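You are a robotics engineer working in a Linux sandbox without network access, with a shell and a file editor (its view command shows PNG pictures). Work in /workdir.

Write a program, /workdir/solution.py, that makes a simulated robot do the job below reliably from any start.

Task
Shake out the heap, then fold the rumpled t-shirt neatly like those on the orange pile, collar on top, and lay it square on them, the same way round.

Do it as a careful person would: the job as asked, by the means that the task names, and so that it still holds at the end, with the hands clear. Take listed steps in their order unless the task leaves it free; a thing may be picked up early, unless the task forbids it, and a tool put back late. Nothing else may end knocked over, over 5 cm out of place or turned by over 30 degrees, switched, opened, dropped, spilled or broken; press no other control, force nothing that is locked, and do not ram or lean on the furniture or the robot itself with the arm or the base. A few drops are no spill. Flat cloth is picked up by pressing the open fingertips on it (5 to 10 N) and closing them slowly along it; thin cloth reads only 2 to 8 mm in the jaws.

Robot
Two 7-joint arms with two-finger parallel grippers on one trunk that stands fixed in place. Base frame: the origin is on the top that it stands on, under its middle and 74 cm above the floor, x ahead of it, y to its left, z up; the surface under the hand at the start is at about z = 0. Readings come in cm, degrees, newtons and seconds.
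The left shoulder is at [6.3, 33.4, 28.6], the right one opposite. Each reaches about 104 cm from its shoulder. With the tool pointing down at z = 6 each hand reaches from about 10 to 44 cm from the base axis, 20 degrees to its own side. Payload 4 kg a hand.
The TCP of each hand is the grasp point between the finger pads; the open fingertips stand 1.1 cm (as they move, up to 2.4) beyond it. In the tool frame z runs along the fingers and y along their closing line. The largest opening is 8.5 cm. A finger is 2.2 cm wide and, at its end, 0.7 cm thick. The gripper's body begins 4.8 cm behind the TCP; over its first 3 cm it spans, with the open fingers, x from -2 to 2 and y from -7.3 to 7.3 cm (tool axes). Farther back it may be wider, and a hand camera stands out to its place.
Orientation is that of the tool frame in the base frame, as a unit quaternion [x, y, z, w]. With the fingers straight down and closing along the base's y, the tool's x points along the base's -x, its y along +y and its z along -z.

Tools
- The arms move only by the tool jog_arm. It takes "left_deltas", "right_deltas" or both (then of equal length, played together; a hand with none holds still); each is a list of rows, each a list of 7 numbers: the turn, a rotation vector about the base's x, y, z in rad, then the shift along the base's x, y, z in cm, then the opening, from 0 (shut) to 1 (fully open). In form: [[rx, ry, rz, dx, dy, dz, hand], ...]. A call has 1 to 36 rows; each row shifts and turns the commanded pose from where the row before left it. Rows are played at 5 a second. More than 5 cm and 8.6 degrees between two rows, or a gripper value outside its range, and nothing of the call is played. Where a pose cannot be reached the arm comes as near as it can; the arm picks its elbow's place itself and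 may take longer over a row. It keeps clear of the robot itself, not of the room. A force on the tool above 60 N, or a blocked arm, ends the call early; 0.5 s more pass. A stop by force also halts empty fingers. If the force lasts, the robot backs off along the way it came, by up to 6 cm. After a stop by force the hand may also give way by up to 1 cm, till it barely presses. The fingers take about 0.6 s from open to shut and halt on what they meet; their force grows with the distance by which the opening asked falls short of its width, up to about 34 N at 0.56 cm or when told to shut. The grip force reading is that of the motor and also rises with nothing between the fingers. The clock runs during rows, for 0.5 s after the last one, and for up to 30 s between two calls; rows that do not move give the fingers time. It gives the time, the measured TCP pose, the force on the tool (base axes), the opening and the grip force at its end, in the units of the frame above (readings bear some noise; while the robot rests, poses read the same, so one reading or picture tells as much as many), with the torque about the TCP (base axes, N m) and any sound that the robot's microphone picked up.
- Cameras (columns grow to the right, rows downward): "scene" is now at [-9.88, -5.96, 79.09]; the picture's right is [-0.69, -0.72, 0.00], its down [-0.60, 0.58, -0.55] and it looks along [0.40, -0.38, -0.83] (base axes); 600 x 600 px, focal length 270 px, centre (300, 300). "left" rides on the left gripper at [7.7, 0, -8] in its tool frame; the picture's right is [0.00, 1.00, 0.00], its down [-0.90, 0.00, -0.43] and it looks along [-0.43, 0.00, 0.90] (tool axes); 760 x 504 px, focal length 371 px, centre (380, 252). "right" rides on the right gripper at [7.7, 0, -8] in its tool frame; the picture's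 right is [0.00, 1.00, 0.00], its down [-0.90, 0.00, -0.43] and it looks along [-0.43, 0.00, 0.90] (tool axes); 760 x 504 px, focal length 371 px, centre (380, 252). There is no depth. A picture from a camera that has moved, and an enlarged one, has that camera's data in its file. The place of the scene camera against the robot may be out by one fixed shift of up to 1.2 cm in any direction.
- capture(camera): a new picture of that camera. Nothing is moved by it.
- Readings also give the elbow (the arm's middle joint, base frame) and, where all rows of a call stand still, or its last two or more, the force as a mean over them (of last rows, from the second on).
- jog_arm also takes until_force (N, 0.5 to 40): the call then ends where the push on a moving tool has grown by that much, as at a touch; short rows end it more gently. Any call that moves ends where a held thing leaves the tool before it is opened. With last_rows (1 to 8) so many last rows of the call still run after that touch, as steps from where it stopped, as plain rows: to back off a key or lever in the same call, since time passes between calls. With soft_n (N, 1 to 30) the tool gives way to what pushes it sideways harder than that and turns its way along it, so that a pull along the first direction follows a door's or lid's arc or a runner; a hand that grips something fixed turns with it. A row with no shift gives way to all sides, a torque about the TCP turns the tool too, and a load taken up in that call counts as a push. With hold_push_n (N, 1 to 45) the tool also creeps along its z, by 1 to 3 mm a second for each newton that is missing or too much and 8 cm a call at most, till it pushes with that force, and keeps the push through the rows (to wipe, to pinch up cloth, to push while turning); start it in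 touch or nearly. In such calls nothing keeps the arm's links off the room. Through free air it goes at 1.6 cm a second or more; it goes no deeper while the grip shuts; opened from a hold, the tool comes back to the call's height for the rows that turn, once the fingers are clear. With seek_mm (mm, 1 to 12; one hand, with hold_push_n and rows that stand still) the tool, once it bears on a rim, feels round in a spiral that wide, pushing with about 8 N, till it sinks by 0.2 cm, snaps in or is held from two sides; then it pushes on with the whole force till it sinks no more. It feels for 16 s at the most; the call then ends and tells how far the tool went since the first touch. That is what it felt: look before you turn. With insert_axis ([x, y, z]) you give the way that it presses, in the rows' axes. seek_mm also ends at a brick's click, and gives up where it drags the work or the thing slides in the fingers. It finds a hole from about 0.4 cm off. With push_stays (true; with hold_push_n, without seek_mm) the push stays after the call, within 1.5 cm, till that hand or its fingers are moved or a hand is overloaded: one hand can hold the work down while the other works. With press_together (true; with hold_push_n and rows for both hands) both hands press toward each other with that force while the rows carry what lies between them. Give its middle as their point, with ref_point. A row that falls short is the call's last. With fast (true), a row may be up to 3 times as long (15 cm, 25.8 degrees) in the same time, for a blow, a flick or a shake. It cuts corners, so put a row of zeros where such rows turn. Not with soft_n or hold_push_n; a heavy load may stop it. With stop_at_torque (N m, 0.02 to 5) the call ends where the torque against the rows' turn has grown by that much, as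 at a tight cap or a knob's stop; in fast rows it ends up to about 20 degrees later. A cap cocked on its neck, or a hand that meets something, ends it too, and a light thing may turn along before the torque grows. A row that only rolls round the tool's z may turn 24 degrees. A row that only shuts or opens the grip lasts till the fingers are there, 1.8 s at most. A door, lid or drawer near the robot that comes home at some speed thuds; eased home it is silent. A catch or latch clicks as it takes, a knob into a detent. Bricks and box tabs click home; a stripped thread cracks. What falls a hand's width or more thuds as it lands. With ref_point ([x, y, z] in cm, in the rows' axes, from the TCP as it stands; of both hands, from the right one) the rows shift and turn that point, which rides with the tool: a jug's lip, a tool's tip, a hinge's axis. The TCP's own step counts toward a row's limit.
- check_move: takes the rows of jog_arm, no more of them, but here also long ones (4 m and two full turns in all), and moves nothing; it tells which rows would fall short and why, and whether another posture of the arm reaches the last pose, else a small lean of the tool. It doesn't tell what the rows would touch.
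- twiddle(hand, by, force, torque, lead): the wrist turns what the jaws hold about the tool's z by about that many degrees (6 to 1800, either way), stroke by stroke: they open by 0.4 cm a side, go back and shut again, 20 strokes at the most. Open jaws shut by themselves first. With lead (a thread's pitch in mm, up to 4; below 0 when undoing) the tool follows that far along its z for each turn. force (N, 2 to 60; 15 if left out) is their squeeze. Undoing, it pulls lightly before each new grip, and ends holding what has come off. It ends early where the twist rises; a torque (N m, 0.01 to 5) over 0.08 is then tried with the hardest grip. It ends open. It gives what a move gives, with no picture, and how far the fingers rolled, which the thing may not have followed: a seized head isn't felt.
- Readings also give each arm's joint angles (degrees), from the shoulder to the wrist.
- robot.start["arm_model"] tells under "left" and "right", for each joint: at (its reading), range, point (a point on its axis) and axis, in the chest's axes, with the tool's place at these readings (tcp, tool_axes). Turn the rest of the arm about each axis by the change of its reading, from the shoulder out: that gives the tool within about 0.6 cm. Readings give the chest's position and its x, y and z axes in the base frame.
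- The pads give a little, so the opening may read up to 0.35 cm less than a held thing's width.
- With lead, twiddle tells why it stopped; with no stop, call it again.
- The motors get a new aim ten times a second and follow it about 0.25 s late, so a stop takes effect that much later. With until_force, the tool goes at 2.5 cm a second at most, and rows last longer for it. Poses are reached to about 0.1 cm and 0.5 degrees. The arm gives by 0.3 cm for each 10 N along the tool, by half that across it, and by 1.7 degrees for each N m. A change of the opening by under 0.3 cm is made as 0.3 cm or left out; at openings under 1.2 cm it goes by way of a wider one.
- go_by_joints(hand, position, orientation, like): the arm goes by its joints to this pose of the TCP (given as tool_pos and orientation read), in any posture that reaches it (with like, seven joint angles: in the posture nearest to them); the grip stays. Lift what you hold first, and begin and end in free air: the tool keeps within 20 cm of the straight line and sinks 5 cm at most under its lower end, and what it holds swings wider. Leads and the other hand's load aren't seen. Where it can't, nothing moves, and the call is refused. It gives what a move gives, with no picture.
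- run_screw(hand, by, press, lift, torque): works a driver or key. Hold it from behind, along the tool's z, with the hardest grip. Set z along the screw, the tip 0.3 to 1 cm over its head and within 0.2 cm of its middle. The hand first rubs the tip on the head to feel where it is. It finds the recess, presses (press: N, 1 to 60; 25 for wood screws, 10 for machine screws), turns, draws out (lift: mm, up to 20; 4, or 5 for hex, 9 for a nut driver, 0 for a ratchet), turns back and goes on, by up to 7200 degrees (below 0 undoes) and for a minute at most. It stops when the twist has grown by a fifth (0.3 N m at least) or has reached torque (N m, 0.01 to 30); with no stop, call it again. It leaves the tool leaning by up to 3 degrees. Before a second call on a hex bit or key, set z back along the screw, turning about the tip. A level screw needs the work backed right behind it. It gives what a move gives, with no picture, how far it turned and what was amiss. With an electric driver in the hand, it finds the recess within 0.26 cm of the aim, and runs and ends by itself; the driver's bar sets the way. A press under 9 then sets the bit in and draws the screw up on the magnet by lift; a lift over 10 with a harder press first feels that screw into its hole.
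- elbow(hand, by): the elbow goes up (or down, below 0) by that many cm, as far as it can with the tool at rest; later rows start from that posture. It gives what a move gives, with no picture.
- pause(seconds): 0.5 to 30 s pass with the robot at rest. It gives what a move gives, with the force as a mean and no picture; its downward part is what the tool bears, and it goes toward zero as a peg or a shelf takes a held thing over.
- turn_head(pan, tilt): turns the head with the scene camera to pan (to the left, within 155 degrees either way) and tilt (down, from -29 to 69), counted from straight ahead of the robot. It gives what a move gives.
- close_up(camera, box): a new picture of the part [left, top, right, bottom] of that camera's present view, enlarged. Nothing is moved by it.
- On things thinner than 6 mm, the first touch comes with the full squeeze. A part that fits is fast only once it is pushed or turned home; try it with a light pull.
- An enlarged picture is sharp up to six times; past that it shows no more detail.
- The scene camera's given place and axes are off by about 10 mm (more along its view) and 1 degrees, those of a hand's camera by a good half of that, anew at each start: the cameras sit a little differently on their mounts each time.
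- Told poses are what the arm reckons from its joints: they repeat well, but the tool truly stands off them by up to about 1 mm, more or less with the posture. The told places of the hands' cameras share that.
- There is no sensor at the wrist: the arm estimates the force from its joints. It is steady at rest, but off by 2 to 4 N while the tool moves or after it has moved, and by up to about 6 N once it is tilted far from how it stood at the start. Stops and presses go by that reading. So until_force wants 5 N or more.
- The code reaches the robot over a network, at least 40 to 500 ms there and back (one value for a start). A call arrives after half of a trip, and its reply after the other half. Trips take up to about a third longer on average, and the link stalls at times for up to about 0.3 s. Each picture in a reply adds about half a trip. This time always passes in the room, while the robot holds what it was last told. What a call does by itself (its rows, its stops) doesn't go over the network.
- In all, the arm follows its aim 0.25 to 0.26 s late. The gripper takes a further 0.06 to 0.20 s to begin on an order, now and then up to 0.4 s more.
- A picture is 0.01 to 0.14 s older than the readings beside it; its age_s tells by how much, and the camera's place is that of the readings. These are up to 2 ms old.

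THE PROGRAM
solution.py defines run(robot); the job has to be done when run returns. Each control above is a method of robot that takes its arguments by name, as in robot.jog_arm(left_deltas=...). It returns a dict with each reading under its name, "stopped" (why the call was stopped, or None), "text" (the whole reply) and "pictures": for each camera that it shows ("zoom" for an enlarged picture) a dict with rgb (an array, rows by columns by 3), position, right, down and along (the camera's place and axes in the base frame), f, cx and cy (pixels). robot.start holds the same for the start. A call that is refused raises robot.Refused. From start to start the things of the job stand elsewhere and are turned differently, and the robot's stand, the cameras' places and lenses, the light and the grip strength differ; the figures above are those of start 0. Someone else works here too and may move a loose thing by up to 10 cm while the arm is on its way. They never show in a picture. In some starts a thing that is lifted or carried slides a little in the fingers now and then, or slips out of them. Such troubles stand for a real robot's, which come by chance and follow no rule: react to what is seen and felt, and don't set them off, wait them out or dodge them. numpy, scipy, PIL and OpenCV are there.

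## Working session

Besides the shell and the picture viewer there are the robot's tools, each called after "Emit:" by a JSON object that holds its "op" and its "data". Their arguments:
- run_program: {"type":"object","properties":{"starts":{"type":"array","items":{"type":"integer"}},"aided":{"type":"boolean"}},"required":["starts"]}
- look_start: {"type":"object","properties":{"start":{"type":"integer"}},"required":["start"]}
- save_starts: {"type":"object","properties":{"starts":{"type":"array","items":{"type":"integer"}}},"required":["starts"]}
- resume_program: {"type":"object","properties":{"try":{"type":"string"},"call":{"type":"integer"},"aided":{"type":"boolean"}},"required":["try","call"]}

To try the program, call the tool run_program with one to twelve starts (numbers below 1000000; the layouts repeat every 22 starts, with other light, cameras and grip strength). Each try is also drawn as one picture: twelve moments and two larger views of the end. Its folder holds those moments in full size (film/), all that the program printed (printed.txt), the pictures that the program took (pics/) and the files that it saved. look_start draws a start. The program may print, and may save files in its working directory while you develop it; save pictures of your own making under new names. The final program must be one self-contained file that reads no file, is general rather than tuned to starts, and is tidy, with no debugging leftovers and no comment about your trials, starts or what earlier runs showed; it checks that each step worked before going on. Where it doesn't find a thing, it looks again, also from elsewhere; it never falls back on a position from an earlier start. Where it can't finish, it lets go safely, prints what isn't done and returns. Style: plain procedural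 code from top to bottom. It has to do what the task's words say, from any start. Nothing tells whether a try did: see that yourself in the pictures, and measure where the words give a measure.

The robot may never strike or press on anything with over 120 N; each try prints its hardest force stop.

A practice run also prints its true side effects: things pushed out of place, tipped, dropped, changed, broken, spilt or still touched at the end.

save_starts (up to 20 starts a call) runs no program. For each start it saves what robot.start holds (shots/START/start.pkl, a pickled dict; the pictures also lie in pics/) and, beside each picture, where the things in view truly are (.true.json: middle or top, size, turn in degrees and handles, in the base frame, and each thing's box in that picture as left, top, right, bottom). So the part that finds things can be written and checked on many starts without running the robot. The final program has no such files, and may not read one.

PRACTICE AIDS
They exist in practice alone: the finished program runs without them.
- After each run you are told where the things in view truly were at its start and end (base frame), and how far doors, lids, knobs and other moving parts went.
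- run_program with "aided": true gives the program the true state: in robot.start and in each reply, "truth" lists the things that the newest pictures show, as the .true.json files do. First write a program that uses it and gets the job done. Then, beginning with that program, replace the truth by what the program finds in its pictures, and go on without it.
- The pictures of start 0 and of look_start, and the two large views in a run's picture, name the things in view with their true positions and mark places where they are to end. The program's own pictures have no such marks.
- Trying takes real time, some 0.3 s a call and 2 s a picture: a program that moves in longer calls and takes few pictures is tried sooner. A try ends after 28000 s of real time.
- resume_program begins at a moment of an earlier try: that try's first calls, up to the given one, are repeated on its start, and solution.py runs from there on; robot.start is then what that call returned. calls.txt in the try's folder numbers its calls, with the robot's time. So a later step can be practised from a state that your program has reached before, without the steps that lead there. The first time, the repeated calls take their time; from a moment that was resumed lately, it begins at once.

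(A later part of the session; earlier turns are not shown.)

```bash
cd /workdir; for f in dev/mk.sh dev/devtools.py dev/t_dry.py dev/fakebot.py dev/offline.py dev/t_sheet.py dev/t_map.py dev/sum.py dev/layouts.py dev/raw.py dev/mont.py; do echo "#### $f"; cat $f; done; ls runs/011_start0 | head -80
```

```text
#### dev/mk.sh
#!/bin/bash
# practice build: sources + logging + an experiment
cd /workdir; cat $(ls src/*.py | grep -v 99_) dev/devtools.py $1 > solution.py; python3 -m py_compile solution.py && echo built; date
#### dev/devtools.py
# practice-only wrapper: logs calls and the true state
import time as _time, pickle as _pickle, os as _os, traceback as _tb
np.set_printoptions(precision=1,suppress=True,linewidth=220)
DEV=SimpleNamespace(f=open('log.txt','a'),t0=_time.time(),n=0,shirt=None,truth=None,k=0)
def log(*a): print(*a,file=DEV.f,flush=True)
def _note(r):
    if r.get('truth'):
        DEV.truth=r['truth']
        for t in r['truth']:
            if 'club' in t['name']: DEV.shirt=t
def own(i): return np.array(DEV.shirt['own_corners'][i])
def save_state():
    d={k:v for k,v in vars(known).items() if k not in('robot',)}
    _pickle.dump(d,open(f'state_{DEV.n}.pkl','wb')); log('## state saved at call',DEV.n)
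def load_state(robot,path):
    vars(known).update(_pickle.load(open(path,'rb'))); known.robot=robot; DEV.n=int(path.split('_')[-1][:-4])
def keep(name,img):
    DEV.k+=1; cv2.imwrite(f'dbg_{DEV.n:03d}_{name}.png',np.ascontiguousarray(img[...,::-1]) if img.ndim==3 else img)
class Logged:
    def __init__(s,r): s.r=r; s.start=r.start; s.Refused=r.Refused; _note(r.start)
    def __getattr__(s,name):
        def f(**k):
            t=_time.time(); r=getattr(s.r,name)(**k); _note(r); DEV.n+=1
            if 'left_tool_pos' in r:
                with open('calls.pkl','ab') as fh: _pickle.dump((name,k,{a:b for a,b in r.items() if a not in('pictures','truth')}),fh)
            if 'left_tool_pos' in r:
                extra=[l[:230] for l in r['text'].split('\n') if not l.startswith(('left_','right_','chest','head','time','left joints','right joints','stop'))]
                rows=len(k.get('left_deltas',k.get('right_deltas',[])))
                o=' '.join(f"{h[0].upper()}{np.array(r[h+'_tool_pos'])} y{known.pose[h][3]:.0f} l{known.pose[h][4]:.0f},{known.pose[h][5]:.0f} w{r[h+'_width']} F{np.array(r[h+'_force'])}" for h in HANDS if h+'_deltas' in k or not rows)
                log(f"[{DEV.n} {name}{rows} t={r['time']} wall={_time.time()-t:.0f}/{_time.time()-DEV.t0:.0f}]",o,r['stopped'] or '',extra or '')
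                for h in HANDS:
                    e=length(arm_shape(h,known.pose[h])[0][0][-4]-r[h+'_elbow'])
                    if e>10 and h+'_deltas' in k: log('      ELBOW',h,'off by',round(e),r[h+'_joint angles'])
                if DEV.shirt and DEV.shirt!=getattr(DEV,'last',None): DEV.last=t=DEV.shirt; log('      own',t['own_corners'],'neck',t['neck'],'open',t['lies_open'],'top',t['top_z'])
            else: log(f'[{DEV.n} {name} {k if name!="check_move" else r["text"]}]')
            return r
        return f
def dbg(view,name,blob=None,pts=(),lines=()):
    im=view.rgb.copy(); im[~view.seen]//=2; labels=[]
    px=lambda p: tuple(np.round((np.asarray(p)[:2]-view.xy[0,0])/PIXEL).astype(int).tolist())
    if blob is not None: cv2.drawContours(im,cv2.findContours(blob.astype(np.uint8),cv2.RETR_EXTERNAL,cv2.CHAIN_APPROX_NONE)[0],-1,(255,255,0),1)
    for l in lines: cv2.polylines(im,[np.array([px(p) for p in l])],True,(0,255,0),1)
    for p in pts: cv2.circle(im,px(p),2,(0,255,0),-1)
    if DEV.shirt:
        for i,c in enumerate(DEV.shirt['own_corners']+[DEV.shirt['neck']]): cv2.circle(im,px(c),2,(0,0,255),-1); labels.append(('0123N'[i],px(c)))
    im=np.ascontiguousarray(np.rot90(im[::-1],1)); n=len(im)
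    for t,(u,v) in labels: cv2.putText(im,t,(n-1-v,n-1-u),0,0.4,(0,255,255),1)
    keep(name,im)
    _pickle.dump((dict(view.pic),view.xy[len(view.xy)//2,len(view.xy)//2],len(view.xy)*PIXEL,view.z,DEV.shirt,{k:getattr(known,k,None) for k in('room','pile','pile_size','pile_top','pose','shoulder')}),open(f'view_{DEV.n:03d}_{name}.pkl','wb'))
def snap(name,r=38):
    m=np.mean([fingertips(h) for h in HANDS if not known.pose[h][6]],0); m[2]=max(m[2]-18,m[2]/2)
    keep(name,take_picture('scene',m+r*np.array([known.scene['right'],-known.scene['right']]))['rgb'])
def start_no(): return int(_os.getcwd().split('start')[-1].split('_')[0])
def guarded(f):
    def g(robot):
        try: f(robot)
        except Exception: log(_tb.format_exc()); print(_tb.format_exc()[-300:])
    return g
#### dev/t_dry.py
import os,sys; sys.path.insert(0,'/workdir/dev')
exec(open('/workdir/solution.py').read().replace("open('log.txt','a')","open('/dev/null','a')")); exec(open('/workdir/dev/fakebot.py').read())
from layouts import *
import json,time
def log(*a):
    if not str(a[0]).startswith(('[','  ','stretch','trail','boxed','true','two-','half','second')): print('   ',*a)
def low():
    if b.low[0]<0.5: print('      low',*b.low)
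    b.low=(9,None)
def snap(*a): pass
def dbg(*a,**k): pass
def save_state(): pass
def start_no(): return i
def take_tip(hand,expected):
    travel({hand:viewing_pose(hand,at(expected,0),38,{})}); way=angle(expected-fingertips(OTHER[hand])[:2])
    pinch(plan_strokes({hand: at([expected] * 3, [0, 15, 30])}, way, 30)[1],way)
def watch(middle,size,z): stand_back(at(middle,z),0.4*size)
def look_down(*a): pass
def look(frame,name,y=23,z=0.5,size=76,lines=()):
    watch(placed([[0,y]],frame)[0],size,z); low(); global FR; FR=frame; return None,None
def boxed(v,b,frame,y0):
    boxed.n+=1
    if variant==1 and boxed.n==2: return np.r_[placed([[0,22.3]],frame)[0],frame[2]],[21,24.5]
    return frame,[21,47]
def own(k): return placed(OWN*[side,1],FR)[k//2]
for i in map(int,sys.argv[1:]):
    b=Bot(i); begin(b); known.room=np.array(ROOM[i%22],float); known.pile=np.array(PILE[i],float); known.pile_size=np.array([24.4,21.5]); known.pile_top=4.1; known.scene=b.start['pictures']['scene']
    known.scene={k:np.array(v) for k,v in known.scene.items()}; boxed.n=0
    if i==4: known.pile=np.array([0.1,54.8,-22])
    if abs(wrap(known.pile[2]-known.room[0]))>90: known.pile[2]+=180
    map_reach(); variant=VARIANT[i]
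    heap=[np.array(t['centre'][:2]) for t in json.load(open(f'/workdir/shots/{i}/pics/000_scene.true.json'))['things'] if 'club' in t['name']][0]
    print(i,'variant',variant); t=time.time()
    try:
        travel({h:viewing_pose(h,at([35,15*SIGNS[h]],0),42,{}) for h in HANDS[:1]}); places=spread_places(53,35)
        hand=take_heap(heap); tip=trail(hand,42,8,28); take_tip(OTHER[hand],tip); release([hand]); hand=OTHER[hand]
        tip=trail(hand,60,26,31); take_tip(OTHER[hand],tip)
        ends,toward=spread(places); watch(ends.mean(0)+16*toward,84,0.5); low()
        part=np.r_[ends.mean(0)+35*toward,angle(toward)+90]; face=1 if i%2 else -1
        o,side=min(((do_z(part,sign,sign*face,variant),sign*face) for sign in(1,-1)),key=lambda o:o[0][0]); print('    z',round(o[0]),side,o[1])
        fold_rest(run_z(o),side,variant); low()
    except Exception: print('    EXC',_tb.format_exc().strip().split('\n')[-1],[f.name for f in _tb.extract_tb(sys.exc_info()[2])])
    print('    cpu',round(time.time()-t,1),'sim',b.r['time'],'resets',b.resets,flush=True)
#### dev/fakebot.py
# kinematic stand-in for catching plain bugs before a real try (exec'd after solution.py)
import pickle
class Bot:
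    Refused=RuntimeError
    def __init__(s,i):
        s.start=pickle.load(open(f'/workdir/shots/{i}/start.pkl','rb')); s.r={k:v for k,v in s.start.items() if k!='pictures'}; s.low=(9,None); s.resets=0
    def jog_arm(s,**k):
        r=s.r=dict(s.r); r['stopped']='force' if 'until_force' in k else None; r['text']=''
        n=len(k.get('left_deltas',k.get('right_deltas',[]))); assert 0<n<=36
        for i in range(n):
            P={}
            for h in HANDS:
                if h+'_deltas' in k:
                    row=k[h+'_deltas'][i]; lim=3 if k.get('fast') else 1
                    assert np.linalg.norm(row[3:6])<=5*lim and np.degrees(np.linalg.norm(row[:3]))<=8.6*lim,row
                    r[h+'_tool_pos']=list(np.add(r[h+'_tool_pos'],row[3:6])); r[h+'_orientation']=list((Rotation.from_rotvec(row[:3])*Rotation.from_quat(r[h+'_orientation'])).as_quat()); r[h+'_width']=max(row[6]*8.5,0.25)
                P[h]=poses_of(r[h+'_tool_pos'],Rotation.from_quat(r[h+'_orientation']),r[h+'_width'])[0]
                j=np.array([r[h+'_joint angles']])
                for _ in range(3): j=stepped(h,j,P[h])
                r[h+'_joint angles']=list(j[0])
            for h in HANDS:
                c=clearance(h,P[h],arm_shape(OTHER[h],P[OTHER[h]],np.array(r[OTHER[h]+'_joint angles']))[0],np.array(r[h+'_joint angles']))[0]
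                if c<s.low[0] and h+'_deltas' in k: s.low=(round(c,1),h,P[h].round(),np.round(r[h+'_joint angles']))
        r['time']=round(r['time']+0.5+0.2*n,1)
        return r
    def go_by_joints(s,hand,position,orientation,like):
        s.r=dict(s.r); s.r[hand+'_joint angles']=like; s.r['time']+=2; s.resets+=1; return s.r
    def elbow(s,hand,by):
        s.r=dict(s.r); j=np.array([s.r[hand+'_joint angles']]); s.r['time']+=1.5; s.resets+=1
        for _ in range(12):
            j[0,2]-=np.sign(j[0,2])*min(max(abs(j[0,2])-20,0),6); j=stepped(hand,j,known.pose[hand],np.arange(7)!=2)
        s.r[hand+'_joint angles']=list(j[0]); return s.r
_safe=safe_rows
def safe_rows(rows):
    try: return _safe(rows)
    except Failed:
        for h in rows:
            room,j=foreseen_room(h,joints_now(h),rows); nom=clearance(h,rows[h],other_shape(h,rows))
            print('   FAIL',h,'room',room[0][:9],'nominal',nom[:9]); print('        pose',rows[h][0],'->',rows[h][-1],'j',j[0,0],j[min(4,len(j)-1),0],'other j',joints_now(OTHER[h]),known.pose[OTHER[h]])
            k=min(3,len(j)-1); print('        alone',clearance(h,rows[h][k],None,j[k]),'joint room',arm_shape(h,rows[h][k],j[k])[1])
        raise
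_travel=travel
def travel(goals):
    try: return _travel(goals)
    except Failed as e:
        if 'no clear' in str(e):
            print('   NOWAY',{h:(known.pose[h],goals.get(h),joints_now(h)) for h in HANDS},'first,last',[path_clearance({h: [end[h]] * 2 for h in goals}).round(1) for end in (known.pose, goals)],len(list(clear_ways(goals))))
        raise
#### dev/offline.py
import sys,glob,time,pickle; sys.path.insert(0,'/workdir/dev')
from layouts import ROOM,PILE
exec(''.join(open(f).read() for f in sorted(glob.glob('/workdir/src/*.py'))))
np.set_printoptions(precision=1,suppress=True,linewidth=200)
def fake(i):
    s=pickle.load(open(f'/workdir/shots/{i}/start.pkl','rb')); begin(SimpleNamespace(start=s)); known.room=np.array(ROOM[i%22],float); return s
#### dev/t_sheet.py
exec(open('/workdir/dev/offline.py').read())
from mont import mont
def load(f):
    pic,mid,size,z,shirt,k=pickle.load(open(f,'rb')); vars(known).update(k); return plan_view(pic,mid,size,z),shirt
def show(v,shirt,lines=(),pts=()):
    im=cv2.resize(v.rgb,None,fx=2,fy=2); px=lambda p:np.round((np.asarray(p)[...,:2]-v.xy[0,0])/PIXEL*2).astype(np.int32)
    im[cv2.resize((~v.seen).astype(np.uint8),None,fx=2,fy=2)>0]//=2
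    for l,c in lines: cv2.polylines(im,[px(l)],True,c,2)
    for p,c in pts: cv2.circle(im,tuple(px(p).tolist()),6,c,-1)
    lab=[('0123N'[i],px(c)) for i,c in enumerate(shirt['own_corners']+[shirt['neck']])] if shirt else []
    for t,p in lab: cv2.circle(im,tuple(p.tolist()),4,(0,0,255),-1)
    im=np.ascontiguousarray(np.rot90(im[::-1],1)); n=len(im)
    for t,(u,w) in lab: cv2.putText(im,t,(int(n-1-w),int(n-1-u)),0,0.8,(0,255,255),2)
    return im[...,::-1].copy()
if __name__=='__main__':
    ims=[];labs=[]
    for f in sys.argv[2:]:
        v,shirt=load(f)
        try: v=shirt_view(v)
        except Failed: continue
        t=time.time(); fits=fit_sheet(v); e,frame,fold=fits[0]
        edge=between(np.vstack([OUTLINE,OUTLINE[:1]]),10); name=f.split('start')[-1].replace('/view_',' ')[:-11]
        print(name,round(time.time()-t,1),'area',int(v.shirt.sum()*PIXEL**2),[(round(e,2),int(wrap(fo[0])),int(fo[1])) for e,_,fo in fits[:14:3]])
        ims.append(show(v,shirt,[(placed(folded_over(edge,fold),frame),(0,255,0))])); labs.append(f'{name} {e:.2f}')
    mont(ims,sys.argv[1],6,330,labs)
#### dev/t_map.py
exec(open('/workdir/dev/offline.py').read())
import json
from mont import mont
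HALF=np.array([[17.7,0],[17.6,29.6],[21,27.6],[27,36.3],[17.3,43.8],[6,47.2],[0,45.8]])
OUT=np.vstack([HALF,HALF[-2::-1]*[-1,1]])
def setup(i):
    fake(i); known.pile=np.array(PILE[i%22],float); known.pile_size=np.array([25,22.]); known.pile_top=4.1
    if i%22==4: known.pile=np.array([0.1,54.8,-22])
    if i%22==11: known.pile=np.array([-1.6,62,0.])
    import os
    f=f'/tmp/reach{i}.pkl'
    if os.path.exists(f): known.reach=pickle.load(open(f,'rb'))
    else: map_reach(); pickle.dump(known.reach,open(f,'wb'))
def canvas():
    X,Y=np.meshgrid(np.arange(90,-20,-0.25),np.arange(80,-80,-0.25),indexing='ij'); xy=np.stack([X,Y],-1)
    im=np.zeros(xy.shape[:2]+(3,),np.uint8); r=table_room(xy)
    im[r>0]=60
    for h,c in(('left',0),('right',1)): im[...,c]+=((r>0)&(reach_cost(h,at(xy,0))<4)).astype(np.uint8)*70
    im[pile_distance(xy)<0]=(0,100,255)
    return im
def px(p): p=np.asarray(p)[...,:2]; return np.stack([(80-p[...,1])*4,(90-p[...,0])*4],-1).round().astype(np.int32)
def draw(im,P,c=(255,255,255),closed=True): cv2.polylines(im,[px(P)],closed,c,2)
if __name__=='__main__':
    ims=[]
    for i in (0,8,1,2,3,5,7,17,4,11,13,20):
        setup(i); im=canvas(); draw(im,placed([[0,0],[12,0]],known.pile),(0,0,0))
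        heap=[t['centre'] for t in json.load(open(f'/workdir/shots/{i}/pics/000_scene.true.json'))['things'] if 'club' in t['name']][0]
        cv2.circle(im,tuple(px(heap).tolist()),36,(0,100,255),1)
        for c,f in best_frames(OUT-[0,23],{},count=3): draw(im,placed(OUT-[0,23],f),(255,255,255)); print(i,round(c,1),f,table_room(placed(covered(OUT-[0,23]),f)).min().round(1))
        ims.append(im)
    mont(ims,'/tmp/m.png',4,420,(0,8,1,2,3,5,7,17,4,11,13,20))
#### dev/sum.py
import sys,re,glob
run=sys.argv[1]
for d in ([f'/workdir/runs/{run}_start{s}' for s in sys.argv[2:]] or sorted(glob.glob(f'/workdir/runs/{run}_start*'))):
    out=[]; n=0
    for l in open(d+'/log.txt'):
        l=l.rstrip(); m=re.match(r'\[(\d+) (\w+)',l)
        if m:
            n=m.group(1)
            if 'left the tool' in l: out.append(f'{n}:SLIP')
            elif re.search(r'stopped|out of reach|blocked',l) and 'as much as was asked' not in l: out.append(f'{n}:'+re.search(r'(stopped|out of reach|blocked).{0,70}',l).group(0))
            w=re.search(r'wall=\d+/(\d+)',l); wall=w.group(1) if w else wall
        elif l.startswith('PINCH'): out.append(f'{n}:P'+l[9:].replace(' ',''))
        elif l.startswith(('   reset','   raise','   refused')): out.append(f'{n}:'+l.split()[0]+l.split()[1][0])
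        elif l.startswith('  File'): out.append(l.split()[-1])
        elif l.startswith('stretch'): out.append(f'{n}:span {float(l.split()[1]):.1f}')
        elif l.startswith(('pair',)): out.append(re.sub(r'(\.\d)\d+',r'\1',l).replace('True','T').replace('False','F'))
        elif l.startswith(('FAILED','true','boxed','drape','transfer','second','half','!')): out.append(f'{n}:'+re.sub(r'(\.\d)\d+',r'\1',re.sub(' +',' ',l)))
    print(d.split('start')[-1],f'({wall}s)',' | '.join(out))
#### dev/layouts.py
import json,numpy as np,pickle,sys
sys.path.insert(0,'/workdir/dev')
ROOM={0:(225,30.2,84.2),1:(315,47.8,70.2),2:(315,44.8,79.8),3:(315,45.8,70.2),4:(0,50.2,78),5:(315,46.8,80.8),6:(315,45,79.2),7:(315,41.2,80.2),8:(225,30.5,84),9:(315,42.8,79.8),10:(315,44.8,77.2),11:(0,50.2,78.8),12:(315,45.8,70.2),13:(315,44.8,79.8),14:(225,30.2,84.2),15:(315,44.2,78.8),16:(315,44.8,79.8),17:(315,45.2,75.2),18:(225,30,84.2),19:(315,45.2,79.8),20:(315,45,80.2),21:(315,45.2,79.2)}
PILE={}
for i in range(22):
    for c in('scene','left','right'):
        for t in json.load(open(f'/workdir/shots/{i}/pics/000_{c}.true.json'))['things']:
            if 'folded' in t['name'] and t['centre'][2]>2: PILE[i]=(*t['centre'][:2],t['yaw']+90)
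PILE.setdefault(4,(0,60,-12)); PILE.setdefault(11,(-1,63,0))
#### dev/raw.py
import sys,pickle,cv2,numpy as np
sys.path.insert(0,'/workdir/dev'); from mont import mont
ims=[pickle.load(open(f,'rb'))[0]['rgb'][...,::-1].copy() for f in sys.argv[4:]]
mont(ims,sys.argv[1],int(sys.argv[2]),int(sys.argv[3]),[f.split('start')[-1].replace('/view_',' ')[:-4] for f in sys.argv[4:]])
#### dev/mont.py
import sys, numpy as np, cv2
def mont(paths, out, cols=4, w=500, labels=None):
    ims=[]
    for i,p in enumerate(paths):
        im=cv2.imread(p) if isinstance(p,str) else p
        h=int(im.shape[0]*w/im.shape[1]); im=cv2.resize(im,(w,h),interpolation=cv2.INTER_AREA)
        lab=labels[i] if labels else (p.split('/')[-1] if isinstance(p,str) else str(i))
        cv2.putText(im,str(lab),(4,16),0,0.55,(0,255,255),1,cv2.LINE_AA); ims.append(im)
    H=max(i.shape[0] for i in ims)
    ims=[np.pad(i,((0,H-i.shape[0]),(0,0),(0,0))) for i in ims]
    while len(ims)%cols: ims.append(np.zeros_like(ims[0]))
    cv2.imwrite(out,np.vstack([np.hstack(ims[i:i+cols]) for i in range(0,len(ims),cols)]))
if __name__=='__main__':
    mont(sys.argv[4:],sys.argv[1],int(sys.argv[2]),int(sys.argv[3]))
calls.pkl
calls.txt
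dbg_012_pile.png
dbg_014_pilescene.png
dbg_022_tip.png
dbg_033_tip.png
dbg_042_hang.png
dbg_046_spread.png
dbg_055_hang.png
dbg_059_z.png
dbg_065_drapehang.png
dbg_067_drapemid.png
dbg_071_strip.png
dbg_077_lifted.png
dbg_079_over.png
dbg_081_down.png
dbg_084_end.png
dbg_086_endclose.png
film
film.png
log.txt
pics
printed.txt
solution.py
state_46.pkl
state_59.pkl
state_71.pkl
view_012_pile.pkl
view_014_pilescene.pkl
view_022_tip.pkl
view_033_tip.pkl
view_046_spread.pkl
view_059_z.pkl
view_071_strip.pkl
view_084_end.pkl
view_086_endclose.pkl
```

```bash
cd /workdir/runs/011_start0; python3 /workdir/dev/mont.py /workdir/view/m.png 5 390 dbg_012_pile.png dbg_042_hang.png dbg_046_spread.png dbg_055_hang.png dbg_059_z.png dbg_065_drapehang.png dbg_067_drapemid.png dbg_071_strip.png dbg_077_lifted.png dbg_086_endclose.png; cd ..; ls 011_start*/view_*{_z,strip,package,endclose}.pkl
```

```text
011_start0/view_059_z.pkl
011_start0/view_071_strip.pkl
011_start0/view_086_endclose.pkl
011_start1/view_064_z.pklls: cannot access '011_start*/view_*package.pkl': No such file or directory
```

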